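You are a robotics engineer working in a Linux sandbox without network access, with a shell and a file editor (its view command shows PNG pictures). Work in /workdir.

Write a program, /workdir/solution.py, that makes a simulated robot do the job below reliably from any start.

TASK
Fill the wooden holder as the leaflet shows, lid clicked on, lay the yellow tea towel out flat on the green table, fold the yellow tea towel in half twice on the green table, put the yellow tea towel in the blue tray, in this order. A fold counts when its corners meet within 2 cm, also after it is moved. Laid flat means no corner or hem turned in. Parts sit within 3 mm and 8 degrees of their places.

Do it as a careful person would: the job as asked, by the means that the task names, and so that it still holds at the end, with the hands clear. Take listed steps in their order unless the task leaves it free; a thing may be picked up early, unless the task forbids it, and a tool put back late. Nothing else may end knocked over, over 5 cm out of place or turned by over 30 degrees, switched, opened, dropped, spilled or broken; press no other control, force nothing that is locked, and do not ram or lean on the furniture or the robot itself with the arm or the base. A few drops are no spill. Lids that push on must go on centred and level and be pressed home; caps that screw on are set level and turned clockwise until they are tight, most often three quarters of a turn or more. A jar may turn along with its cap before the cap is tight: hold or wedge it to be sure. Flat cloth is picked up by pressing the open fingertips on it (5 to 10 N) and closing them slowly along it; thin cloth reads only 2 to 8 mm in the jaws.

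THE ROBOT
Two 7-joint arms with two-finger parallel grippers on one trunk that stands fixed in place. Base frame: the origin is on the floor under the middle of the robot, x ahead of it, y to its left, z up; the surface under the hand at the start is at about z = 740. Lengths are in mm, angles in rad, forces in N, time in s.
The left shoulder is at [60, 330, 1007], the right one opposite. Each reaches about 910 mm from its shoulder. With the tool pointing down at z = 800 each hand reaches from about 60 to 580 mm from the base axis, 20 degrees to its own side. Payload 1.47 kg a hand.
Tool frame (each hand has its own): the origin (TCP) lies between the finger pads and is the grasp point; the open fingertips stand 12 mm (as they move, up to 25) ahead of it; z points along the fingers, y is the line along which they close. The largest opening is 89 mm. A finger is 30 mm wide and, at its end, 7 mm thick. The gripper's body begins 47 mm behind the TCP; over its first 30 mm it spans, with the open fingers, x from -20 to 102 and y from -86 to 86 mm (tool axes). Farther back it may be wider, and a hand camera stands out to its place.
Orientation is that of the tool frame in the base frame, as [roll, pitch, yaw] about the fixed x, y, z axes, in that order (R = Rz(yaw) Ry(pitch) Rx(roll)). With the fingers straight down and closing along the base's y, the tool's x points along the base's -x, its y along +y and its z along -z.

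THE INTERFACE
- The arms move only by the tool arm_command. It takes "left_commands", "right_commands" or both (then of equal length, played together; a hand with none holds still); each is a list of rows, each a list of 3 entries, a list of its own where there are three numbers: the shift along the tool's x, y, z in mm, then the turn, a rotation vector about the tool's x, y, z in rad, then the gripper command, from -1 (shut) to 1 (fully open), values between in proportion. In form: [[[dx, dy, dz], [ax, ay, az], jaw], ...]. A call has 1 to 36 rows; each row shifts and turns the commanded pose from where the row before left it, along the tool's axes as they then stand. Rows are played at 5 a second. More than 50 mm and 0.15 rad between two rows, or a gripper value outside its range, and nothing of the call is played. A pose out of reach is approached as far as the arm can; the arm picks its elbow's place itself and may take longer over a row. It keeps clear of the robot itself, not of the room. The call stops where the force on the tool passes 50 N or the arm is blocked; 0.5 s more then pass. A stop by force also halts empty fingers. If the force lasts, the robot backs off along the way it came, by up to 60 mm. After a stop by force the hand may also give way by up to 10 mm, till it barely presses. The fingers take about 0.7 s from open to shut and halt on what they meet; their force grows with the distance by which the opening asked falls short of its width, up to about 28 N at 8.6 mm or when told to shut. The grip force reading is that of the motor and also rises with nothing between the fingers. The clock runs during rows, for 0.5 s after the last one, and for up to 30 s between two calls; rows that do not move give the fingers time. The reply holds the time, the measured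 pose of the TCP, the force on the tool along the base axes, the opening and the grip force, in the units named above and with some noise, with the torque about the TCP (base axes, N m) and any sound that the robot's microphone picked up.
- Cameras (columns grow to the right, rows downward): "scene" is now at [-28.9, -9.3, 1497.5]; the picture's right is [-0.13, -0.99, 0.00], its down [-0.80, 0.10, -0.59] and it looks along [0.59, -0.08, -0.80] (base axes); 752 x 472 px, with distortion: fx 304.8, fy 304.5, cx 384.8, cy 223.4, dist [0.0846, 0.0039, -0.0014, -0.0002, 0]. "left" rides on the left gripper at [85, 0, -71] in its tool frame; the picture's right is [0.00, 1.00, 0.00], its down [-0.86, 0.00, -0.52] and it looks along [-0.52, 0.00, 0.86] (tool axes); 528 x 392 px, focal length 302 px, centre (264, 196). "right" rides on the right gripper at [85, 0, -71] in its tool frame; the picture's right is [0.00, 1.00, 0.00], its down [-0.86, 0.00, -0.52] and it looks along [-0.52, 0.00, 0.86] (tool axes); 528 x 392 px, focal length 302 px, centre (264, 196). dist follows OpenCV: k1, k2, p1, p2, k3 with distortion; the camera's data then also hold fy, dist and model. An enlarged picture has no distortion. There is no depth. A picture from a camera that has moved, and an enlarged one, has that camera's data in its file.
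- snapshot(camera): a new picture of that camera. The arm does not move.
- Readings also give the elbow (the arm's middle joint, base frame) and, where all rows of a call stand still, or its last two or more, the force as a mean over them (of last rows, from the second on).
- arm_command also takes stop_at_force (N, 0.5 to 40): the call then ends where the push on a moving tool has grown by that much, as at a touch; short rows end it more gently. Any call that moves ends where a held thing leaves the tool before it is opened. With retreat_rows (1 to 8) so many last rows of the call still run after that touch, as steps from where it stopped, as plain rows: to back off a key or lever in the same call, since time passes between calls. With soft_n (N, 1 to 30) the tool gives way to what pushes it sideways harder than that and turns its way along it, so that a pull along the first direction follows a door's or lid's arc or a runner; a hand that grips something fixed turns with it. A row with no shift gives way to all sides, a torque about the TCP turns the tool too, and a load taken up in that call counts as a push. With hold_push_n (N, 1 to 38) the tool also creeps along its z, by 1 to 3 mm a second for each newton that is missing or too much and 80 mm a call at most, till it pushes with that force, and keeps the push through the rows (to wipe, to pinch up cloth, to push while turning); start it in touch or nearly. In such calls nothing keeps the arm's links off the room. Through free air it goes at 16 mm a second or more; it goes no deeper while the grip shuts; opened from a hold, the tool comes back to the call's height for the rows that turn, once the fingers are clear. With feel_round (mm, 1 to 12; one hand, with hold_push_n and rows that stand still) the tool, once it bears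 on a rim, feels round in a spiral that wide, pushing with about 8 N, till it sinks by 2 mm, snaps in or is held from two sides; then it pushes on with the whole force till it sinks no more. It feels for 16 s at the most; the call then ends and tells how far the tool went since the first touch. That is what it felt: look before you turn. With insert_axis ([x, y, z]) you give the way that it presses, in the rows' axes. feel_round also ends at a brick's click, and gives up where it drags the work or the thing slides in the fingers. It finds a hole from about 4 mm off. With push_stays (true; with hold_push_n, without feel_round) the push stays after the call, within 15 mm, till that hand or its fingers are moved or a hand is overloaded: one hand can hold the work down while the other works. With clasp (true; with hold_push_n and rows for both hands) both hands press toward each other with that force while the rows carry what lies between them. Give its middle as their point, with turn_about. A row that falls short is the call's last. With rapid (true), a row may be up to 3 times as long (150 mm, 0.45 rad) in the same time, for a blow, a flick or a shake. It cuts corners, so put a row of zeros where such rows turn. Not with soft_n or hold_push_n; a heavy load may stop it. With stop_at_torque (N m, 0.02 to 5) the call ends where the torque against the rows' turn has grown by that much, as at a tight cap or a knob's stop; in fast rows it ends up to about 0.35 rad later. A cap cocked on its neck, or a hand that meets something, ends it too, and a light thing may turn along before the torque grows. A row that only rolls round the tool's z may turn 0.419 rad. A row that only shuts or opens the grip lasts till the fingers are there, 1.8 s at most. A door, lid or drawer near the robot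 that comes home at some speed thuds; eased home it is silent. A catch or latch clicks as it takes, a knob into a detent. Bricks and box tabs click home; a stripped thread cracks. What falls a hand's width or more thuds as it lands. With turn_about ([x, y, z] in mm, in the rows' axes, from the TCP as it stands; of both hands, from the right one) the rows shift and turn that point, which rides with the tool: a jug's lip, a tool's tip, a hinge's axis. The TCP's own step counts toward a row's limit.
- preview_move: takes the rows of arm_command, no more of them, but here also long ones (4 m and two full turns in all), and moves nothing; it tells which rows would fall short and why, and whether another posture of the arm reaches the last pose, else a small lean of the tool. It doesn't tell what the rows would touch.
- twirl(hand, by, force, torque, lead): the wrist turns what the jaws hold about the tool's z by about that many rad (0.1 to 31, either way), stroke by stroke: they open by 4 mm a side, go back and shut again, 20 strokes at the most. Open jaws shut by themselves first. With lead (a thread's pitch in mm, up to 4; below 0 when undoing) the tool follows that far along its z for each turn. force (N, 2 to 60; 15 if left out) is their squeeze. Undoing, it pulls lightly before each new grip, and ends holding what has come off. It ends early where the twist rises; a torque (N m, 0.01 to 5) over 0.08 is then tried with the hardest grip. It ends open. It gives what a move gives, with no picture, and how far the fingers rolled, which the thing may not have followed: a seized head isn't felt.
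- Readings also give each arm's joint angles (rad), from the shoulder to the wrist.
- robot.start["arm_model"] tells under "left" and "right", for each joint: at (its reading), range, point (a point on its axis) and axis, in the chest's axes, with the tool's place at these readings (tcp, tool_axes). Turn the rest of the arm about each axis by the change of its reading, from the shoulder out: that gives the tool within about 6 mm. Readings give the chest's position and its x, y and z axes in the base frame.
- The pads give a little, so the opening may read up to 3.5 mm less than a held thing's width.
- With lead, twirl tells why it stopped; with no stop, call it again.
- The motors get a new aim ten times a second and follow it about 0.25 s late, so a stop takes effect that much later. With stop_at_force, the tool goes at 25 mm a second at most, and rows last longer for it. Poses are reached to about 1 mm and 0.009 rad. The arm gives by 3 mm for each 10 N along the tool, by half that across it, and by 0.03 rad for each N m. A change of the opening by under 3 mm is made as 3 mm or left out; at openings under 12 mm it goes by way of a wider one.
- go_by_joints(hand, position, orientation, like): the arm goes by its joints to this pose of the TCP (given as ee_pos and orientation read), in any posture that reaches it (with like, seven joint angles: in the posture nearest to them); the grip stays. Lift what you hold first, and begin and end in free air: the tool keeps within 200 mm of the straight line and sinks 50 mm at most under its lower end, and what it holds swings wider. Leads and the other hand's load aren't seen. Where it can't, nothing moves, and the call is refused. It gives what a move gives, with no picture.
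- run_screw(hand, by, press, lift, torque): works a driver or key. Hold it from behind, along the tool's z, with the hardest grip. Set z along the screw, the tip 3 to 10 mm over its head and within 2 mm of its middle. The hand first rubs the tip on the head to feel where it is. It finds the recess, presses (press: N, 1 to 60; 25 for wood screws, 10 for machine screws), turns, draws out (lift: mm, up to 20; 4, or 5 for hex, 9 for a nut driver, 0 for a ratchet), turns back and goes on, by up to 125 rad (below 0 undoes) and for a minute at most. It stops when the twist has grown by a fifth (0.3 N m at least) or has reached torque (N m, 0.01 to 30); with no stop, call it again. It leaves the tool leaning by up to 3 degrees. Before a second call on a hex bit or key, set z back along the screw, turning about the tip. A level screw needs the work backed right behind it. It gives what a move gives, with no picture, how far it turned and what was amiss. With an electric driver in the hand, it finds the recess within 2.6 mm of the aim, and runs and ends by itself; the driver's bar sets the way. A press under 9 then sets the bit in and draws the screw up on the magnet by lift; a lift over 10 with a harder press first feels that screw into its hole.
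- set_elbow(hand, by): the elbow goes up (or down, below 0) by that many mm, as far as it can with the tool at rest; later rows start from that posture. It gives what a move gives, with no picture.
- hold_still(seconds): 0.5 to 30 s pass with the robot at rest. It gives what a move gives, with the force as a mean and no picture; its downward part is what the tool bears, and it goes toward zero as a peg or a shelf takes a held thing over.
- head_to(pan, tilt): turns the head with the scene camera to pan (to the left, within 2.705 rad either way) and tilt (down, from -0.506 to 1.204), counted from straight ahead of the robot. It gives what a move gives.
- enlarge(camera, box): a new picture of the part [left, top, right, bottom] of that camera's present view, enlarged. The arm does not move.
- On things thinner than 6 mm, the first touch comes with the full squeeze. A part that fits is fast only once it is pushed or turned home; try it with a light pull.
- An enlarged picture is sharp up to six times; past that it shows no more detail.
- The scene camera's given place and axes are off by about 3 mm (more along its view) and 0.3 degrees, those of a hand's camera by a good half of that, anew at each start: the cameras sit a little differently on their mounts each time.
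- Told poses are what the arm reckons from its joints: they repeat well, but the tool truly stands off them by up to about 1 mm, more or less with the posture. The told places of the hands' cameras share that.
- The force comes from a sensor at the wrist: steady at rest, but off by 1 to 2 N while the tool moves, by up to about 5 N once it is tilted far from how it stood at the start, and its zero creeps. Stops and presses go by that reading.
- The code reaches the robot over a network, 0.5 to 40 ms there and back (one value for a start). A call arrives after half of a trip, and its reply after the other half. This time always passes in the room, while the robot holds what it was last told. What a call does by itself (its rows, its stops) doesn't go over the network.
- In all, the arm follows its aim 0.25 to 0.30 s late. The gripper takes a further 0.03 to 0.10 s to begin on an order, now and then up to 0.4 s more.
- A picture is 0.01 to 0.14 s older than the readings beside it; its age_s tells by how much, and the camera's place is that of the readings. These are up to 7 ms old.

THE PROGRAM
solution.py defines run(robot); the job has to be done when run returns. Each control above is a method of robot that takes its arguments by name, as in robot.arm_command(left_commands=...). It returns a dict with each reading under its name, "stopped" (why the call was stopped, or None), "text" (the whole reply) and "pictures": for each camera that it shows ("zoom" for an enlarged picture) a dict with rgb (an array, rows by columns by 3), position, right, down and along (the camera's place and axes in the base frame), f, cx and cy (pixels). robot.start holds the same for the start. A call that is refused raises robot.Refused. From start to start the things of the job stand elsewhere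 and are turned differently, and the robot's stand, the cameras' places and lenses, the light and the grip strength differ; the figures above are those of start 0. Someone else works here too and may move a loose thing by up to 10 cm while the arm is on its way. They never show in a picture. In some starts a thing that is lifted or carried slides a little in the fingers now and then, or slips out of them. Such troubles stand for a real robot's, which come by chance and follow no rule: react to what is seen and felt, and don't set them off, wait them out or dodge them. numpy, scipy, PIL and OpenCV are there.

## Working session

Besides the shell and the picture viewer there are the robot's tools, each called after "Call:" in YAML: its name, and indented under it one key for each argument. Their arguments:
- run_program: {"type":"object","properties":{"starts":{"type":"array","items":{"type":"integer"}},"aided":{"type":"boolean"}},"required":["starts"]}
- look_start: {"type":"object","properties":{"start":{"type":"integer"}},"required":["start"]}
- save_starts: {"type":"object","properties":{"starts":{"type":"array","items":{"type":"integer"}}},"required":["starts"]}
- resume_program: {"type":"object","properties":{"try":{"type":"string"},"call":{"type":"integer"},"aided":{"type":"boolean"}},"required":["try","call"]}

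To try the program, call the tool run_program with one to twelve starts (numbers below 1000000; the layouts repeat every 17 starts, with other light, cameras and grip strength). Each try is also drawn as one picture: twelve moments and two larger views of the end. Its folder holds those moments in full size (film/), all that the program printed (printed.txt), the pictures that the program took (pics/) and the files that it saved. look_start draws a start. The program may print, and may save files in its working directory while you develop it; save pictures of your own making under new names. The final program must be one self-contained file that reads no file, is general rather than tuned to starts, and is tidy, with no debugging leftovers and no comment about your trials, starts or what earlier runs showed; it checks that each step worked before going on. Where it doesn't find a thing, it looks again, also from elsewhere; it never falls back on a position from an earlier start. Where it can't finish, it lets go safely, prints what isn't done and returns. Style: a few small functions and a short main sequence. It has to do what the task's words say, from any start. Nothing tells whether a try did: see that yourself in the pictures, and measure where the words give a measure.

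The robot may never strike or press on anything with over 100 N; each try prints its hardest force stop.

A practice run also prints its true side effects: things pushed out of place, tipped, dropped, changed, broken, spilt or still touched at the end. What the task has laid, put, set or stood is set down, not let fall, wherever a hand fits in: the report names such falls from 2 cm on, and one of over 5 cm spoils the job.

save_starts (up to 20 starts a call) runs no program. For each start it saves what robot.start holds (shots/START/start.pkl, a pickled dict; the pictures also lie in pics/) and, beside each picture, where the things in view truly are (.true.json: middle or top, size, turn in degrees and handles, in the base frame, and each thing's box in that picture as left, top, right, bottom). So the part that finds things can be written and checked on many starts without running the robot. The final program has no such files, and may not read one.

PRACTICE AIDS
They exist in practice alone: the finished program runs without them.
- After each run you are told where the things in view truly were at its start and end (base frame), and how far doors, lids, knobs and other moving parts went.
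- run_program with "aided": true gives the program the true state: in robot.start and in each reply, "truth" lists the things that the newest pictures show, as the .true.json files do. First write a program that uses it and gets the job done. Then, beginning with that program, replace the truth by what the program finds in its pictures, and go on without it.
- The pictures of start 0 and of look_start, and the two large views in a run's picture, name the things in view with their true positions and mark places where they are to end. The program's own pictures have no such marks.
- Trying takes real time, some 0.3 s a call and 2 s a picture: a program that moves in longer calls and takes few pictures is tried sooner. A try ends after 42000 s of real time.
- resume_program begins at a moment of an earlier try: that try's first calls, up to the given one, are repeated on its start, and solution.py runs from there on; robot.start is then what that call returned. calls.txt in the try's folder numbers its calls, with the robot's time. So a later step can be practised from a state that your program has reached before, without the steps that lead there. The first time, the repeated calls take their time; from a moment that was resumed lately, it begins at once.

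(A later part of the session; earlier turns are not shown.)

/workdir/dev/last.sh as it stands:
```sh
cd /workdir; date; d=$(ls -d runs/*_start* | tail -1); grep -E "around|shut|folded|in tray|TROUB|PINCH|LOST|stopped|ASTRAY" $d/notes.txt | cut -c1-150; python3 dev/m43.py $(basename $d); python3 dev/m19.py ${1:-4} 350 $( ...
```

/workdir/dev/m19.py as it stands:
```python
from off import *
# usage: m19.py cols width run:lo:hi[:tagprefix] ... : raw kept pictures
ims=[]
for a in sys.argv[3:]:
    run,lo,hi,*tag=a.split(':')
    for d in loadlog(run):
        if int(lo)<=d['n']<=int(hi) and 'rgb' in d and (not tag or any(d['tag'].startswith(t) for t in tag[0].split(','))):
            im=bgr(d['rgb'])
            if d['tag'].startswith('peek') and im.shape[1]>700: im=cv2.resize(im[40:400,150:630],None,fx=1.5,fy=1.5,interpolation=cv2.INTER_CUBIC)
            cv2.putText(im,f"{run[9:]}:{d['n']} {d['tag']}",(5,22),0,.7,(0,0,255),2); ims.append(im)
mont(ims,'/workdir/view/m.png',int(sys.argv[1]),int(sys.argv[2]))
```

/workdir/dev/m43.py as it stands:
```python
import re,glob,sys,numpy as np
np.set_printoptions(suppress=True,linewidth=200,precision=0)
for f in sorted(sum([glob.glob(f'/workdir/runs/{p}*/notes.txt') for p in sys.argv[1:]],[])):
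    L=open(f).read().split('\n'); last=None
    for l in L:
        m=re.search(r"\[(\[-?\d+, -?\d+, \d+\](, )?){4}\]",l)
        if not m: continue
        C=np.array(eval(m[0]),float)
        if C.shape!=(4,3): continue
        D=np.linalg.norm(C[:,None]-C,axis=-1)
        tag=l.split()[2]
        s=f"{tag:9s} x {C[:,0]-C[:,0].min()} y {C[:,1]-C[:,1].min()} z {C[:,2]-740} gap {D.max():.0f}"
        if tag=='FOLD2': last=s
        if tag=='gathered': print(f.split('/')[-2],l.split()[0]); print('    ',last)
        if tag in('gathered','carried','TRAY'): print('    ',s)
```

Call:
resume_program:
  try: "042_start104"
  call: 314
  aided: true

```text
start 104: the program ran to its end; ended at 623 s after 62 calls; force stops 0; side effects: none; picture: runs/060_start104/film.png
truly, at the start (base frame, mm): wooden holder middle [686.0, 314.0, 769.0], turned -99.0 degrees; large pastry ring middle [475.0, 295.0, 748.0], turned 10.0 degrees; medium pastry ring middle [542.0, 523.0, 748.0], turned 18.0 degrees; small pastry ring middle [546.0, 115.0, 748.0], turned -160.0 degrees; tiny pastry ring middle [547.0, 214.0, 748.0], turned 79.0 degrees; round cake stamp middle [638.0, 472.0, 765.0], turned 109.0 degrees; square cake stamp middle [575.0, 409.0, 765.0], turned -58.0 degrees; triangular cake stamp middle [462.0, 562.0, 765.0], turned -26.0 degrees; oblong cake stamp middle [518.0, 374.0, 765.0], turned -89.0 degrees; dye pot middle [405.0, 73.0, 755.0], turned 179.0 degrees; dye pot lid middle [450.0, 388.0, 746.0], turned -165.0 degrees; yellow tea towel middle [530.0, -25.0, 760.0], its own corners [[450.0, -92.0, 741.0], [601.0, -119.0, 745.0], [663.0, 38.0, 741.0], [505.0, 100.0, 741.0]], 25% lying open; green table top [715.0, 0.0, 740.0],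 turned -90.0 degrees; tray top [595.0, -363.0, 744.0], turned -114.0 degrees
truly, at the end (base frame, mm): wooden holder middle [686.0, 314.0, 769.0], turned -99.0 degrees; large pastry ring middle [698.0, 392.0, 766.0], turned 17.0 degrees; medium pastry ring middle [698.0, 392.0, 776.0], turned 2.0 degrees; small pastry ring middle [698.0, 391.0, 786.0], turned 120.0 degrees; tiny pastry ring middle [698.0, 391.0, 796.0], turned 99.0 degrees; round cake stamp middle [664.0, 336.0, 775.0], turned 81.0 degrees; square cake stamp middle [714.0, 329.0, 775.0], turned -99.0 degrees; triangular cake stamp middle [659.0, 284.0, 775.0], turned -99.0 degrees; oblong cake stamp middle [706.0, 277.0, 775.0], turned -99.0 degrees; dye pot middle [672.0, 228.0, 765.0], turned -154.0 degrees; dye pot lid middle [672.0, 228.0, 781.0], turned 178.0 degrees; yellow tea towel middle [596.0, -400.0, 756.0], its own corners [[552.0, -280.0, 748.0], [554.0, -280.0, 752.0], [563.0, -282.0, 756.0], [596.0, -286.0, 757.0]], 21% lying open; green table top [715.0, 0.0, 740.0], turned -90.0 degrees; tray top [571.0, -397.0, 744.0], turned -108.0 degrees; blue tray middle [571.0, -397.0, 752.0], turned -108.0 degrees
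```

```bash
cd /workdir; sh dev/last.sh 5
```

```text
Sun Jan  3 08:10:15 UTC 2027
[12 548s] PINCHED right 78 14 8 ok [4.9] [-0.2  -0.01 -0.  ]
[15 557s]   around across [ 133. -129. -128.  133.] along [ -8. -19. -16. -10.] z [1. 1. 3. 3.] w 74.0 4.9
[19 561s]   shut across [ 111. -110. -108.  111.] along [-17. -26. -23. -19.] z [1. 1. 3. 3.] w 4.1 4.9
[33 589s] folded? 2 True [0.32, 0.59, 0.73, 0.68] 31.25
[42 606s] PINCHED right 78 14 8 ok [13.2] [ 1.54 -0.   -0.  ]
[62 622s] in tray? -17.42 32295.31
060_start104 [43
     FOLD2     x [ 0.  1.  8. 11.] y [0. 4. 4. 1.] z [1. 4. 6. 1.] gap 11
     gathered  x [ 0.  1.  9. 10.] y [0. 4. 5. 2.] z [1. 4. 6. 1.] gap 11
     carried   x [ 0.  2. 11. 10.] y [0. 3. 2. 0.] z [1. 4. 6. 1.] gap 12
     carried   x [ 0.  2. 11. 10.] y [0. 3. 4. 2.] z [2. 4. 6. 1.] gap 12
     carried   x [ 0.  1. 10. 14.] y [6. 8. 6. 0.] z [ 7. 11. 13.  1.] gap 18
     carried   x [ 0.  1. 11. 45.] y [5. 4. 3. 0.] z [10. 14. 16. 17.] gap 46
     TRAY      x [ 0.  2. 11. 44.] y [6. 6. 4. 0.] z [ 8. 12. 16. 17.] gap 45
```

View /workdir/view/m.png

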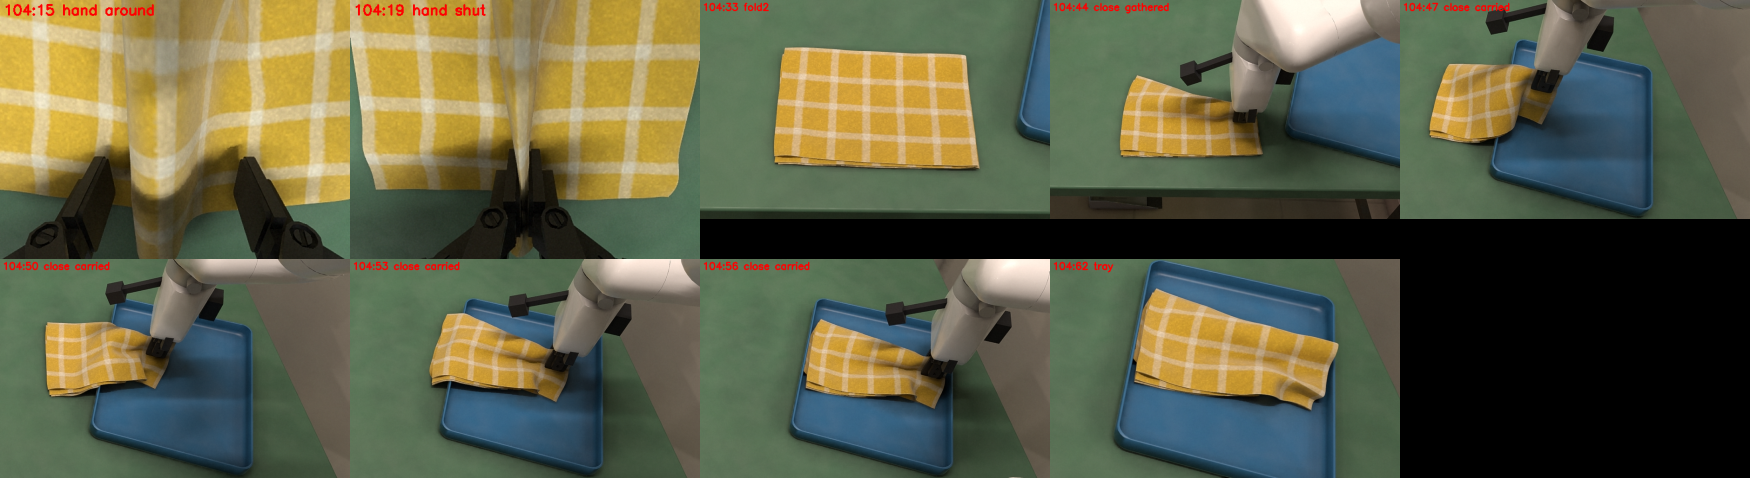

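```bash
cd /workdir; grep -H "PINCHED right 7[48]" runs/04[4-8]_*/notes.txt | cut -c6-120; grep "PINCHED right 74" runs/050_start127/notes.txt; grep -h "TRAY" runs/04[4-8]_*/notes.txt | cut -c1-200; python3 dev/m19.py 3 560 060_start104:44:62:close,tray 2>&1 | tail -1
```

```text
045_start104/notes.txt:[13 612s] PINCHED right 78 14 8 ok [11.1] [11.1] [-0.32 -0.01 -0.01] [[8.0, -0.03]]
046_start104/notes.txt:[12 612s] PINCHED right 78 14 8 ok [7.6] [7.6] [1.59 0.   0.  ] [[8.3, -0.13]]
047_start104/notes.txt:[12 608s] PINCHED right 78 14 8 ok [9.2] [9.2] [ 1.59 -0.   -0.  ] [[9.8, -0.13]]
048_start104/notes.txt:[12 612s] PINCHED right 74 14 8 ok [7.6] [6.8] [ 0.81 -0.    0.  ] [[7.7, -0.07]]
[513 991s] PINCHED right 74 14 8 ok [6.0] [ 0.79  0.   -0.  ]
[29 630s] TRAY area 28 [158. 146. 141. 171.] [0.35, 0.21, 0.09, 0.08, 0.04] [[627, -288, 780], [629, -290, 783], [626, -300, 769], [632, -292, 774]] open 0.19 top 792.0 sides [ 4. 17. 11.  9.] diag [1
[32 628s] TRAY area 25 [103. 198. 137. 219.] [0.29, 0.26, 0.08, 0.07, 0.03] [[687, -366, 746], [693, -368, 748], [701, -374, 749], [683, -367, 745]] open 0.17 top 788.0 sides [ 7. 10. 20.  4.] diag [1
[28 631s] TRAY area 29 [203.  73. 230. 171.] [0.45, 0.24, 0.11, 0.05, 0.05] [[521, -272, 745], [519, -273, 746], [526, -274, 749], [530, -272, 745]] open 0.2 top 784.0 sides [2. 8. 6. 9.] diag [ 7. 11
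[31 628s] TRAY area 34 [217. 123. 216. 162.] [0.22, 0.12, 0.07, 0.06, 0.05] [[512, -281, 745], [506, -288, 748], [514, -290, 750], [528, -269, 745]] open 0.23 top 784.0 sides [10.  8. 26. 20.] diag [1
[26 626s] TRAY area 38 [218. 118. 230. 164.] [0.59, 0.15, 0.12, 0.07, 0.06] [[496, -292, 747], [494, -294, 748], [500, -297, 750], [505, -284, 745]] open 0.23 top 787.0 sides [ 3.  7. 15. 12.] diag [ 
```

View /workdir/view/m.png

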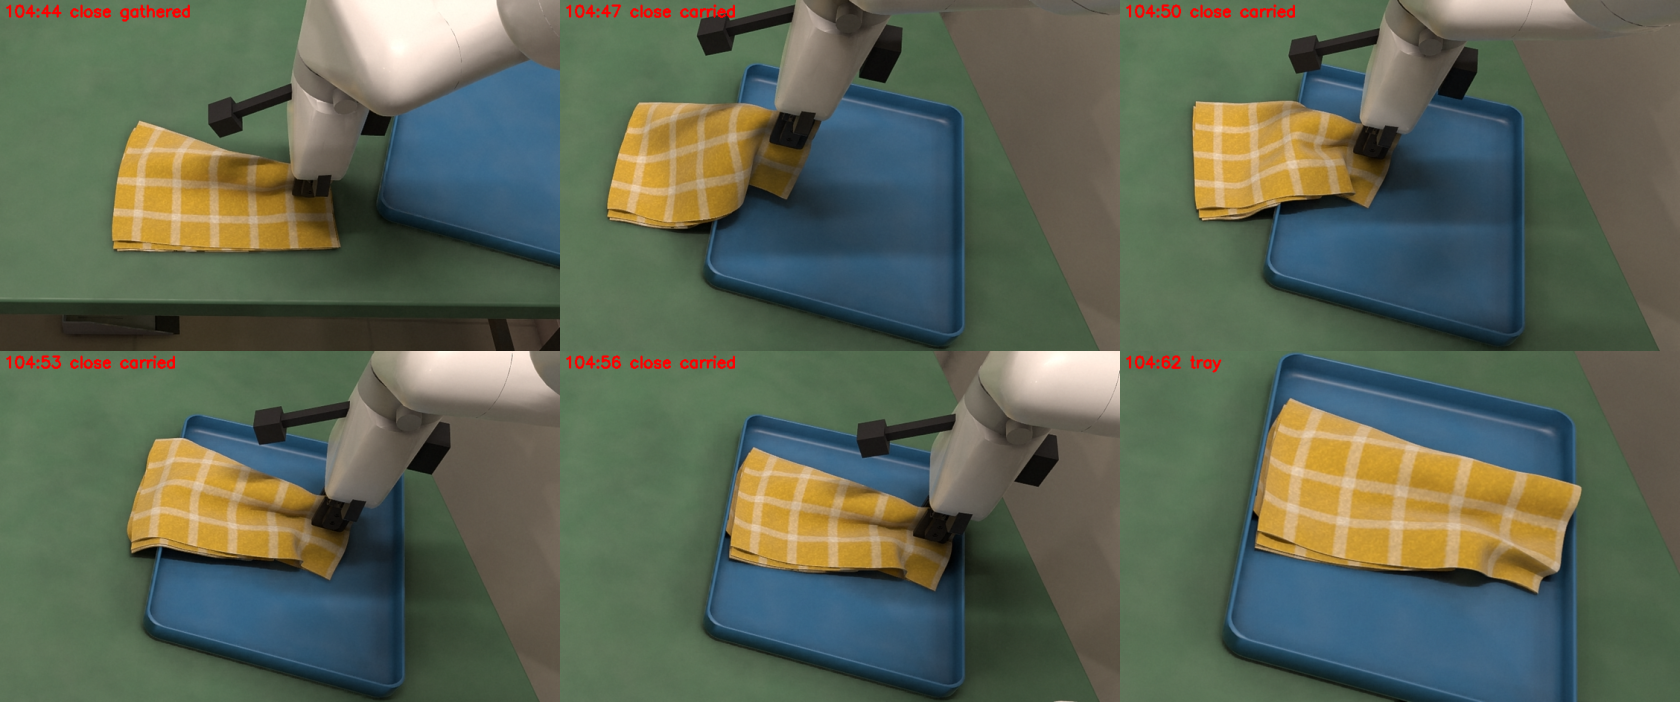

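```bash
cd /workdir; wc -l dev/*.py | tail -70; cat dev/towel.py
```

```text
    74 dev/explib.py
   103 dev/fit.py
   420 dev/holder.py
   347 dev/holder0.py
   412 dev/holder1.py
    34 dev/kin.py
    16 dev/lint.py
    29 dev/m1.py
    43 dev/m10.py
     9 dev/m11.py
    23 dev/m12.py
    31 dev/m13.py
     8 dev/m14.py
    10 dev/m15.py
    17 dev/m16.py
    19 dev/m17.py
    17 dev/m18.py
    11 dev/m19.py
    51 dev/m2.py
    19 dev/m20.py
    19 dev/m21.py
     6 dev/m22.py
    22 dev/m23.py
    14 dev/m24.py
    17 dev/m25.py
    29 dev/m26.py
    23 dev/m27.py
    20 dev/m28.py
    18 dev/m29.py
    20 dev/m3.py
    15 dev/m30.py
    20 dev/m31.py
    18 dev/m32.py
    18 dev/m33.py
    24 dev/m34.py
    11 dev/m35.py
    19 dev/m36.py
     8 dev/m37.py
    12 dev/m38.py
    10 dev/m39.py
    36 dev/m4.py
    18 dev/m40.py
    22 dev/m41.py
     7 dev/m42.py
    15 dev/m43.py
    10 dev/m5.py
     9 dev/m6.py
     5 dev/m7.py
    15 dev/m8.py
    28 dev/m9.py
    28 dev/main.py
    38 dev/mock.py
    16 dev/mont.py
    36 dev/off.py
   266 dev/parts.py
   260 dev/parts0.py
   584 dev/towel.py
   324 dev/towel0.py
   369 dev/towel1.py
   571 dev/towel10.py
   573 dev/towel11.py
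   382 dev/towel2.py
   450 dev/towel3.py
   515 dev/towel4.py
   511 dev/towel5.py
   525 dev/towel6.py
   573 dev/towel7.py
   585 dev/towel8.py
   581 dev/towel9.py
 11025 total


# ---------------------------------------------------------------- handling the towel

RNG = np.random.default_rng()
TRY = dict()
TRAY = np.array([299.0, 229.0])
PRESS = 8  # the force with which fingertips bear on the cloth
HIGH = 470  # held at this height, the towel hangs free
DRAW = 38  # how far the halved towel is drawn along for its second fold


def pinch_pose(hand, xy, turns, gap, least_pitch=0.0, later=0.0):
    """The effort and the hand's pose with the fingertips down at xy, at the easiest of these headings.

    The wrist must have room to turn on by `later`.
    """
    ahead, choices = bearing(hand, xy), []
    for turn, penalty in turns:
        twist = wrap(turn - ahead)
        way, most = heading(turn) * np.sign(np.cos(twist)), max(abs(twist), abs(twist + later))
        for pitch in np.arange(least_pitch, 0.66 * (most < 2.55), 0.05):
            place = at_height(xy + 12 * np.sin(pitch) * way, TABLE + 15 * np.sin(pitch))
            p = tips_at(pose(xy, 0, ahead + twist, pitch * way), place, gap)
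            if in_reach(hand, raised(p, 50)):
                choices.append((pitch * (4 if np.cos(twist) > 0 else 8) + penalty + 0.3 * most, p))
                break
    return min(choices, key=lambda choice: choice[0], default=(np.inf, None))


def along(line, leeway=0):
    """The hand's headings for a ridge along the line, or askew by so many steps, each with its penalty."""
    return [(line + flip + skew, abs(skew)) for flip in (0, np.pi) for skew in np.arange(-leeway, leeway + 1) * np.pi / 12]


@dataclass
class Spot:
    """A place for a pinch."""
    xy: np.ndarray
    outward: float  # heading of the ridge that the fingers make, toward the towel's edge
    gap: float
    quality: float = 1.0


def spot_inside(corner):
    """The pinch for a place of the outline. Heaped cloth seems to reach farther from the head than it does."""
    true = corner.quality > TRUE_CORNER
    inset = 31 if true else 36 + 20 * max(np.cos(corner.outward - angle_of(corner.xy)), 0)
    return Spot(corner.xy - inset * heading(corner.outward), corner.outward, 46 if true else 56, corner.quality)


def spot_on_hem(hem, end, distance):
    """The pinch with the ridge along a hem, so far from its first (0) or last (1) point and facing that end."""
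    k = len(hem.points) - 1 - distance if end else distance
    way = angle_of(np.diff(hem.points[max(k - 22, 0):k + 23][[0, -1]], axis=0)[0])
    return Spot(hem.points[k] + 30 * heading(way + np.pi / 2), way + np.pi * (not end), 40)


@dataclass
class Hold:
    """A way to take the towel."""
    worth: float
    spots: dict
    poses: dict = None  # for a hem: the hands' poses, to pinch it at once
    cornered: tuple = ()  # the hands that hold a true corner
    same_face: bool = False  # whether the hem is laid down with the same face up, and so not turned over


def passing_room(spots):
    """How far to its own side the nearer hand stays from the other arm; below zero where the arms cross."""
    near, far = sorted(spots, key=lambda hand: spots[hand].xy[0])
    return SIDE[near] * turned(spots[near].xy - SHOULDER[far], -bearing(far, spots[far].xy))[1]


def giving_way(hand, xy, other):
    """The lean of a hand that makes room for the other arm, which reaches past it."""
    crowding = np.clip(2 - SIDE[hand] * (xy[1] - other[1]) / 100, 0, 1) * np.clip((other[0] - xy[0]) / 100, 0, 1)
    room = np.clip((np.linalg.norm(xy - SHOULDER[hand]) - 265) / 247, 0, 1)  # the wrist cannot come nearer to the shoulder
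    return min(0.6 * crowding, np.arcsin(room)) * heading(bearing(hand, xy))


class Towel:
    """Spreads, folds and carries the towel."""

    def __init__(self, rig, table, holder):
        self.rig, self.table, self.front = rig, table, table[0][0]
        self.lane = placed(holder, prism(box(*HOLDER[:2]), 0, 0))[:, 1].min() - 70  # the left hand's way past the holder
        self.grid = Map(table[0] - 40, table[1] + 40, 4)
        self.free, self.tray, self.missed = np.ones(self.grid.shape, bool), None, []
        self.turned_over = False  # whether it was last laid with the held hem on top, which then opens as it hangs
        self.stage = 0  # how many are done of: laid flat, folded once, folded twice, put away
        self.rounds = 50  # how many more times it may be lifted to spread it
        self.creased = False  # whether its far side is a fold, which looks like a hem
        self.nudged = False  # whether the tray has been pushed aside, which is done once at most
        self.twist = {}  # for each hand that holds cloth: its heading less that of the way out from the other hand

    def observe(self, tag="observe"):
        """The towel as the head sees it with the empty hands out of the way."""
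        rig = self.rig
        rig.clear_hands()
        whole, cloth = rig.seek(self.spot_cloth, "towel")
        self.tray = self.spot_tray(whole) or self.tray or rig.seek(self.spot_tray, "tray")[1]
        self.update_map(whole, cloth)
        frame = cloth.frame()
        close = rig.close_view("scene", whole, at_height(frame.mean(0) + 1.15 * (frame - frame.mean(0)), TABLE))
        cloth = self.cloth_in(close, frame.min(0) - 40, frame.max(0) + 40)
        self.update_map(close, cloth)
        towel_note(tag, close, cloth)
        return cloth

    def spot_cloth(self, view):
        cloth = Cloth(view, self.table[0] - [0, 40], self.table[1] + [0, 40], 2.5)
        return cloth if cloth.area > 5000 else None

    def spot_tray(self, view):
        """The tray's middle and heading, if the view shows about all of it."""
        grid = self.grid
        blue = largest_patch(ndimage.binary_opening(grid.layer(view, colours(view)["blue"], TABLE + 22) > 0.5))
        if blue.sum() * grid.cell ** 2 < 0.85 * TRAY.prod():
            return None
        frame = cv2.boxPoints(cv2.minAreaRect(np.float32(grid.xy[blue]))).astype(float)
        long_side = max(frame[1] - frame[0], frame[2] - frame[1], key=np.linalg.norm)
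        return frame.mean(0), wrap(angle_of(long_side), np.pi)

    def update_map(self, view, cloth):
        """Notes where the table is free. What the towel hides stays as it was."""
        grid, (low, high) = self.grid, self.table
        bare = ndimage.distance_transform_edt(cloth.grid.value(cloth.mask, grid.xy) < 0.5) > 3
        bare &= grid.layer(view, np.ones(view.rgb.shape[:2]), TABLE) > 0.5
        self.free[bare] = grid.layer(view, colours(view)["green"], TABLE)[bare] > 0.5
        inside = np.minimum(grid.xy - low, high - grid.xy).min(-1)
        free = ~ndimage.binary_opening(~self.free, np.ones((4, 4))) | (inside < 10)
        self.clear = (ndimage.distance_transform_edt(free) - ndimage.distance_transform_edt(~free)) * grid.cell
        self.room = np.minimum(self.clear, inside)
        self.clear = np.maximum(self.clear, self.depth_in_tray(grid.xy) - 12)  # fingers have room in the tray too

    def depth_in_tray(self, points):
        middle, turn = self.tray
        return (TRAY / 2 - abs(turned(points - middle, -turn))).min(-1)

    def cloth_in(self, view, low, high):
        return Cloth(view, np.maximum(low, [self.front - 10, -np.inf]), high)

    def leeway(self, middles, turn, length, width):
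        """How far rectangles with these middles stay from things and from the table's edges."""
        points = np.stack(np.meshgrid(np.linspace(-0.5, 0.5, 25) * length, np.linspace(-0.5, 0.5, 13) * width), -1)
        return self.grid.value(self.room, np.reshape(middles, (-1, 1, 2)) + turned(points.reshape(-1, 2), turn)).min(1)

    def place_for(self, length, width, turns=np.radians(np.arange(-12, 13, 2)), aside=None):
        """Middle and heading of a free place near the table's front, with the length running away from the robot."""
        middles = Map((self.front + length / 2, -250), (self.front + length / 2 + 90, 250), 5).xy.reshape(-1, 2)
        choices = []
        for turn in turns:
            clear = self.leeway(middles, turn, length, width)
            score = np.minimum(clear, 15) + 0.15 * np.minimum(clear, 50) - 0.2 * middles[:, 0] - 30 * abs(turn)
            score -= 0.03 * abs(middles[:, 1] + 200 * turn) if aside is None else 0.06 * abs(middles[:, 1] - aside)
            score -= 0.3 * np.maximum(np.linalg.norm(middles + turned([75, 112], turn) - SHOULDER["left"], axis=1) - 780, 0)
            choices.append((score.max(), middles[score.argmax()], turn, clear[score.argmax()]))
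        note("place", *max(choices, key=lambda choice: choice[0])[1:])
        return max(choices, key=lambda choice: choice[0])[1:3]

    def is_cramped(self):
        """Whether the open towel would not fit beside the tray with a little room to spare."""
        size = TOWEL[0], TOWEL[1] + 30
        place, slant = self.place_for(*size)
        return self.depth_in_tray(along_sides(place + turned(box(*size), slant), 10)[0]).max() > -2

    def nudge_tray(self):
        """Pushes the tray's end that stands out a few centimetres aside."""
        rig, hand, (middle, turn) = self.rig, "right", self.tray
        lever = np.clip(350 * turn, -100, 100)
        start, end = middle + turned([[lever, -78], [lever, -134 - 0.15 * abs(lever)]], turn)
        p = tips_at(upright(hand, end, TABLE + 60, turn), at_height(start, TABLE + 14), 0)
        rig.move({hand: [raised(p, 120), raised(p, 30)]}, gap=0, rest=1)
        if not rig.move({hand: p}, step=8, stop_at_force=4):
            rig.move({hand: p + np.r_[end - start, 0, 0, 0, 0]}, step=6, stop_at_force=15)
            self.nudged = True
        note("NUDGED", self.tray, rig.pose(hand) - p, rig.force(hand))

    # -- holding

    def holding(self, hand, xy, z, outward, lean=(0, 0)):
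        """The pose at which the held place is there, with its outer side turned that way."""
        now, ahead = self.rig.pose(hand)[3], bearing(hand, xy)
        turn = now + wrap(outward + self.twist[hand] - now)
        p = upright(hand, xy, TABLE + z + 25, ahead + np.clip(turn - ahead, -2.6, 2.6), lean)
        return tips_at(p, at_height(xy, TABLE + z), 0)

    def tips(self, hand):
        return placed(self.rig.pose(hand), [0, 0, -finger_reach(0)]) - [0, 0, TABLE]

    def holds(self, hand):
        return self.rig.width(hand) > 0.5

    def carry(self, goals, step=25, **options):
        """Moves hands that hold cloth, and checks that they still do."""
        stopped = self.rig.move(goals, step=step, **options)
        if not all(map(self.holds, self.twist)):
            note("LOST", [self.rig.width(hand) for hand in self.twist], self.rig.state["stopped"])
            raise Lost
        if stopped and "stop_at_force" not in options:
            note("stopped", str(self.rig.state["stopped"])[:200])

    def edge(self):
        """How the two hands stand: the middle's x, y and height, the heading from right to left, the spacing."""
        left, right = self.tips("left"), self.tips("right")
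        line = np.pi / 2 + wrap(angle_of(left - right) - np.pi / 2)
        return np.array([*(left + right) / 2, line, np.linalg.norm(left - right)])

    def sweep(self, edges, step=25, tilts=None, nod=0.0, **options):
        """Takes the two hands through a list of edges. The fingers tilt toward each other, and nod toward the robot."""
        stops, goals = [self.edge()], {hand: [] for hand in SIDE}
        for edge in np.array(edges, float):
            count = 1 + int(np.linalg.norm((edge - stops[-1]) * [1, 1, 1, 300, 0]) / 75)
            stops += list(np.linspace(stops[-1], edge, count + 1)[1:])
        for (k, (x, y, z, line, spacing)), (hand, side) in product(enumerate(stops[1:], 1), SIDE.items()):
            own, other = [x, y] + side * spacing / 2 * np.outer([1, -1], heading(line))
            if tilts:
                lean = tilts[hand] * unit(other - own) + nod * k / (len(stops) - 1) * heading(line + np.pi / 2)
            else:
                lean = giving_way(hand, own, other) + np.clip((245 - spacing) / 150, 0, 0.4) * unit(other - own)
            goals[hand].append(self.holding(hand, own, z, line + (side - 1) * np.pi / 2, lean))
        self.carry(goals, step, **options)

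    def touch(self, poses, gap):
        """Sets the fingertips on the cloth."""
        rig = self.rig
        for hand, p in poses.items():
            rig.move({hand: raised(p, 30)}, gap=gap, step=25, rest=1)
            if np.linalg.norm(rig.pose(hand)[:2] - p[:2]) > 10:
                note("NOT REACHED", hand, rig.pose(hand) - p, rig.state["text"][-200:])
                raise Lost
            rig.move({hand: raised(p, -8)}, step=5, stop_at_force=4)
        if any(rig.pose(hand)[2] > p[2] + 18 for hand, p in poses.items()):
            note("NOT DOWN", [rig.pose(hand)[2] - p[2] for hand, p in poses.items()])
            raise Lost

    def gather(self, outwards, gap, until=0, drift=(0, 0)):
        """Closes fingertips that touch the cloth along it, while the hands go `drift` far for each step of a finger.

        From the gap `until` on, the fingers shut clear of the table.
        """
        rig = self.rig
        steps = [(np.r_[np.multiply(drift, (now - gap) / 2), finger_reach(now) - finger_reach(gap), 0, 0, 0], now)
                 for now in [*np.linspace(gap, until, 10), until]]
        rig.play({hand: [(rig.pose(hand) + shift, now) for shift, now in steps] for hand in outwards}, hold_push_n=PRESS)
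        if until:
            rig.move({hand: raised(rig.pose(hand), 6) for hand in outwards})
            rig.move({hand: rig.pose(hand) for hand in outwards}, gap=0, rest=1)
        rig.move({hand: raised(rig.pose(hand), 16) for hand in outwards}, step=8)
        self.twist.update({hand: rig.pose(hand)[3] - outward for hand, outward in outwards.items()})
< truncated lines 323-398 >
...8))
            spots = {first: spot_on_hem(hem, ends[first], 24), second: spot_on_hem(hem, ends[second], length - span)}
            effort, poses = self.hem_poses(spots)
            if span > 192 and poses:
                cornered = [hand for hand in SIDE if hem.cornered[ends[hand]] and (hand == first or length - span < 30)]
                faces_away = same_face and hem.points[-1, 1] - hem.points[0, 1] > 0.75 * length  # as it was let go
                worth = [0, 3 + same_face if "left" in cornered else 1.5, 3.3 + 3 * same_face][len(cornered)]
                worth += 2.5 * (abs(length - TOWEL[1]) < 19) - (9 if self.creased else 3.5) * faces_away
                yield Hold(worth + span / 130 - 0.15 * effort + luck, spots, poses, cornered, same_face)

    def choose_hold(self, cloth, chance):
        holds = [*self.loose_holds(cloth, chance), *(hold for hem in cloth.hems() for hold in self.hem_holds(hem, 3 * chance))]
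        hold = max(holds, key=lambda hold: hold.worth, default=None)
        if hold is None or hold.worth == -np.inf:
            raise Trouble("the towel is out of reach")
        hold_note(hold)
        return hold

    def pinch_hem(self, hold):
        for hand, p in hold.poses.items():
            self.rig.move({hand: [upright(hand, p, TABLE + 140, p[3], p[4:]), raised(p, 40)]}, gap=hold.spots[hand].gap)
        self.missed += [spot.xy for spot in hold.spots.values()]
        self.touch(hold.poses, hold.spots["left"].gap)
        self.gather({hand: spot.outward for hand, spot in hold.spots.items()}, hold.spots["left"].gap)

    def pinch_spots(self, spots):
        """Pinches up places of the towel, the nearer one first."""
        for hand in sorted(spots, key=lambda hand: spots[hand].xy[0]):
            spot = spots[hand]
            p, outward = self.plan(hand, spot)[1], spot.outward
            self.rig.move({hand: upright(hand, p, TABLE + 140, p[3])}, gap=spot.gap)
            self.missed.append(spot.xy)
            self.touch({hand: p}, spot.gap)
            self.gather({hand: outward}, spot.gap)
            self.missed.pop()
            if spot.quality < TRUE_CORNER:
                self.twist[hand], outward = -1.3 * SIDE[hand], SIDE[hand] * np.pi / 2
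            if len(self.twist) < len(spots):
                lean = giving_way(hand, spot.xy, spots[OTHER[hand]].xy) - [0, 0.2 * SIDE[hand]]
                self.carry({hand: self.holding(hand, spot.xy, 22, outward, lean)})

    def hang(self, stretch):
        """Lifts the towel, and pulls it taut between the hands if need be; tells how far it hangs down."""
        x, y, _, line, spacing = self.edge()
        spacing, high = max(spacing - 8, 180 * stretch), [self.front + 130, min(self.lane - 140, -40), HIGH, np.pi / 2]
        self.sweep([[x, y, 200, line, spacing], [*high, spacing]], 30, rest=3)
        if stretch:
            self.sweep([[*high, 540]], 5, stop_at_force=2.5)
            self.sweep([[*high, self.edge()[4] - 6]])
        view, drops = self.rig.view("scene"), np.arange(100, HIGH, 5)
        points = np.stack(np.broadcast_arrays(high[0], high[1] + np.arange(-150, 151, 10), TABLE + HIGH - drops[:, None]), -1)
        seen = (sample(colours(view)["yellow"], view.pixels(points)) > 0.5).sum(1) > 1
        towel_peek(self.rig, "stretched", self.edge()[4], drops[seen].max(initial=100), view=view)
        return drops[seen].max(initial=100)

    def lay_forward(self, middle, turn, length, tilts=None, nod=0.0):
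        """Draws what hangs from the hands over the table's front edge, so that it comes to lie behind them."""
        line, spacing, ahead = turn + np.pi / 2, self.edge()[4], heading(turn)
        start, end = middle - (middle[0] - self.front + 70) / ahead[0] * ahead, middle + (length / 2 - 28) * ahead
        tips = end + turned(box(110, spacing + 50), turn)
        low = 16 if self.grid.value(self.room, tips).min() > 0 else 42
        self.sweep([[*start, min(length + 30, HIGH), line, spacing], [*start, length / 2, line, spacing]], 30, tilts, rest=2)
        self.sweep([[*(end - 60 * ahead), low + 30, line, spacing], [*end, low, line, spacing]], 20, tilts, nod)

    def lay_flat(self):
        """Lays the hanging towel down from its free hem on, till the held hem hangs over the table's front edge.

        When it is slid forward from there, the edge straightens what the pinches have creased.
        """
        middle, turn = self.place_for(*TOWEL)
        line, spacing, ahead = turn + np.pi / 2, self.edge()[4], heading(turn)
        brink = middle - (middle[0] - self.front) / ahead[0] * ahead
        end = (-70, -15) if self.front > 310 else (-55, 25)  # the trunk leaves less room before a near table
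        way = [[*(brink + far * ahead), z, line, spacing] for far, z in [(370, HIGH), (370, 415), (290, 375), (-50, 26), end]]
        self.sweep(way[:1], rest=4)
        self.sweep(way[1:], 15)
        self.release()

    def slide(self, cloth):
        """Slides the open towel to its place, under the shut fingertips of both hands."""
        rig, (old, turn), (new, goal) = self.rig, cloth.lie(), self.place_for(*TOWEL)
        ahead, poses, shifts = np.clip((new - old)[0], -75, 75), {}, {}
        for hand, side in SIDE.items():
            start, end = old + turned([ahead, 112 * side], turn), new + turned([ahead, 112 * side], goal)
            p = upright(hand, max(start, end, key=lambda xy: np.linalg.norm(xy - SHOULDER[hand])), TABLE + 60)
            poses[hand] = tips_at(p, at_height(start, TABLE + 15 * np.linalg.norm(p[4:])), 0)
            shifts[hand] = np.r_[end - start, 0, goal - turn, 0, 0]
        rig.move({hand: [raised(p, 130), raised(p, 40)] for hand, p in poses.items()}, gap=0)
        self.touch(poses, 0)
        rig.move({hand: rig.pose(hand) for hand in SIDE}, rest=2, hold_push_n=PRESS)
        rig.move({hand: rig.pose(hand) + shifts[hand] for hand in SIDE}, step=10, hold_push_n=PRESS)
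        note("SLID", new - old, goal - turn, [rig.pose(hand) - poses[hand] for hand in SIDE], [rig.force(hand) for hand in SIDE], [p[4] for p in poses.values()])
        rig.move({hand: raised(rig.pose(hand), 60) for hand in SIDE}, step=20)

    def settle(self):
        """Looks at the towel, and slides it to its place if it lies open but over the edge or against something."""
        cloth = self.observe()
        for _ in range(3):
            if not cloth.is_open(self.front):
                break
            now, best = (self.leeway(*place, *TOWEL)[0] for place in (cloth.lie(), self.place_for(*TOWEL)))
            note("leeway", now, best)
            if now > min(4, best - 5):
                break
            self.slide(cloth)
            cloth = self.observe()
        return cloth

    def open_out(self, hold, ready):
        """Lifts the towel and lays it out, handy for the next hold; if it is ready for that, flat in its place."""
        self.pinch_hem(hold) if hold.poses else self.pinch_spots(hold.spots)
        self.missed, self.creased = [], False
        if len(self.twist) == 1:
            hand, = self.twist
            self.carry({hand: self.holding(hand, self.tips(hand)[:2], 200, SIDE[hand] * np.pi / 2)})
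            return self.put_down()
        drop = self.hang(stretch=not hold.poses)
        if ready and drop > 350 and len(hold.cornered) == 2 and not hold.same_face:
            note("released")
            return self.lay_flat()
        if hold.poses and hold.cornered and drop > 350:
            length, lane, turn = TOWEL[0], 85, -0.12
        elif hold.poses and "left" in hold.cornered:
            length, lane, turn = TOWEL[1], 5, -0.25
        else:
            length, lane, turn = min(drop + 70, TOWEL[0]), 140, 0
        left = np.array([self.front + 300, min(lane, self.lane)])
        self.lay_forward(left + turned([length / 2 - 262, -self.edge()[4] / 2], turn), turn, length)
        self.release()
        self.turned_over = bool(hold.poses) and not hold.same_face

    def spread(self):
        """Works from any place to a corner and along the hems to a short one, and by that lays the towel out flat."""
        self.stage = 0
        for attempt in range(self.rounds):
            try:
                cloth = self.settle()
                if cloth.is_folded(0) and cloth.tips()[:, 0].min() > self.front - 6:
                    self.stage, self.rounds = 1, self.rounds - attempt
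                    return cloth
                if attempt and not self.nudged and self.is_cramped():
                    self.nudge_tray()
                    cloth = self.settle()
                if TAP.t > TRY.get("limit", 1e9): break
                ready, self.turned_over = self.turned_over and cloth.area > 0.88 * np.prod(TOWEL), False
                self.open_out(self.choose_hold(cloth, min(0.04 * attempt, 0.6)), ready)
            except Lost:
                self.put_down()
        raise Trouble("the towel does not lie flat")

    # -- folding

    def aim(self, hand, side, p):
        """Finds the middle of a side again with the hand's camera, and corrects the pose p for it."""
        if p is None:
            note("NOT IN REACH")
            raise Lost
        above = upright(hand, p, TABLE + 280, p[3])
        self.rig.move({hand: above - np.r_[200 * above[4:], 0, 0, 0, 0]}, gap=FULL_GAP, rest=1)
        view = self.rig.view(hand)
        xy = self.cloth_in(view, side.xy - 290, side.xy + 290).middle_of(side)
        note("side", hand, side.xy, None if xy is None else xy - side.xy, side.outward, *towel_state())
        keep("side", view, xy=side.xy, outward=side.outward, truth=TAP.truth.get("yellow tea towel"))
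        if xy is None:
            note("NOT THERE")
            raise Lost
        return p + np.r_[xy - side.xy, 0, 0, 0, 0]

    def hover(self, hand, side, inset, gap, turns, pitch=0.0):
        """Brings the open fingers over a place so far in from and along a side's middle; gives the pose for the pinch."""
        xy = side.xy + turned([-inset[0], inset[1]], side.outward)
        p = self.aim(hand, side, pinch_pose(hand, xy, turns, gap, pitch)[1])
        self.rig.move({hand: raised(p, 40)}, gap=gap, step=30)
        return p

    def halve(self, cloth):
        """The first fold. It is laid a little askew, so that the arms can pass each other for the second."""
        sides = {"left": cloth.sides()[3], "right": cloth.sides()[1]}
        self.touch({hand: self.hover(hand, side, (26, 0), 36, along(side.outward)) for hand, side in sides.items()}, 36)
        self.gather({hand: side.outward for hand, side in sides.items()}, 36)
        x, y, _, line, spacing = self.edge()
        self.sweep([[x, y, TOWEL[0] / 2 + 30, line, spacing]], 15, rest=2)
        towel_peek(self.rig, "draped", spacing)
        middle, turn = self.place_for(TOWEL[0] / 2 + DRAW, TOWEL[1], [-0.2])
        self.lay_forward(middle - DRAW / 2 * heading(turn), turn, TOWEL[0] / 2)
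        self.release(30)

    def take_loop(self, crease):
        """Draws the halved towel along by its crease, so that it rises in a loop, and takes that by its faces at the hems.

        A pinch would draw the upper layer in farther than the lower one.
        """
        rig, xy, ahead = self.rig, self.tips("right")[:2], heading(crease)
        self.carry({"right": [self.holding("right", xy + far * ahead, 50, crease) for far in (0, DRAW - 10)]}, 10, rest=1)
        p = pinch_pose("left", self.tips("right")[:2] - 163 * ahead, along(crease), 74, 0.3)[1]
        if p is None:
            raise Lost
        rig.move({"left": [upright("left", p, TABLE + 140, p[3], p[4:]), raised(p, 60), raised(p, 10)]}, gap=74, step=25, rest=1)
        hand_peek(rig, "left", "around")
        tips = placed(raised(p, 10), [0, 0, -finger_reach(74)])
        rig.play({"left": [(tips_at(p, tips, gap), gap) for gap in (60, 46, 30, 30)]})
        rig.move({hand: rig.pose(hand) + np.r_[10 * ahead, 0, 0, 0, 0] for hand in SIDE}, step=10, rest=1)
        p = raised(rig.pose("left"), TRY.get("rise", 12))
        rig.play({"left": [(p, gap) for gap in (30, 30, 0, 0)]})
        self.twist["left"] = p[3] - crease - np.pi
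        hand_peek(rig, "left", "shut")

    def quarter(self, cloth):
        """The second fold, across the first."""
        crease, gap, tilts = cloth.sides()[2], 78, {"left": 0.18, "right": 0.0}
        self.touch({"right": self.hover("right", crease, (26, 0), gap, along(crease.outward))}, gap)
        self.gather({"right": crease.outward}, gap, 14)
        self.take_loop(crease.outward)
        x, y, _, line, spacing = self.edge()
        self.sweep([[x, y, 50, line, spacing]], 8, tilts)
        self.sweep([[x, y, 175, line, spacing]], 15, tilts)
        self.sweep([[x - 50, y, 190, np.pi / 2, spacing]], 20, tilts, rest=2)
        towel_peek(self.rig, "draped", spacing)
        place = self.place_for(TOWEL[1] / 2 + 40, TOWEL[0] / 2, [0], self.tray[0][1] + 310)
        self.lay_forward(*place, TOWEL[1] / 2, tilts, 0.5)
        self.release(30)

    # -- putting it away

    def put_away(self, cloth):
        """Gathers all layers at the closed end, lifts that over the tray's rim and draws the rest in low behind it."""
        hand, gap, end, (tray, turn) = "right", 78, cloth.sides()[1], self.tray
        self.touch({hand: self.hover(hand, end, TRY["inset"], gap, along(end.outward))}, gap)
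        self.gather({hand: end.outward}, gap, 14, TRY["drift"] * heading(end.outward + np.pi / 2))
        towel_close(self.rig, "gathered", self.tips(hand)[:2] + [0, 50])
        for leg in TRY["way"]:
            self.carry({hand: [self.holding(hand, tray + turned(xy, turn), z, turn - np.pi / 2 + swing) for *xy, z, swing in leg]}, 12)
            towel_close(self.rig, "carried", tray + [0, 50])
        if TRY["shove"]:
            self.rig.move({hand: self.rig.pose(hand) + np.r_[TRY["shove"] * heading(turn), 0, 0, 0, 0]}, gap=60, step=6)
        self.release(60)

    def is_put_away(self, cloth):
        """Whether the towel is in the tray and has kept its folded size. Its top seems farther from the head than it is."""
        note("in tray?", self.depth_in_tray(cloth.outline()).min(), cloth.area)
        return self.depth_in_tray(cloth.outline()).min() > -25 and 24000 < cloth.area < 44000

    def tidy(self):
        """Spreads the towel, folds it twice and puts it away, going on each time from what is seen of it."""
        cloth = self.spread()
        for _ in range(24):
            note("STAGE", self.stage)
            try:
                (self.halve, self.quarter, self.put_away)[self.stage - 1](cloth)
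                self.stage += 1
            except Lost:
                self.put_down()
            cloth, self.creased = self.observe(("observe", "fold1", "fold2", "tray")[self.stage - 1]), True
            if self.stage == 4 and self.is_put_away(cloth):
                return
            if self.stage == 4 or not cloth.is_folded(self.stage - 1):
                cloth = self.spread()
        raise Trouble("the towel does not take its folds")
```

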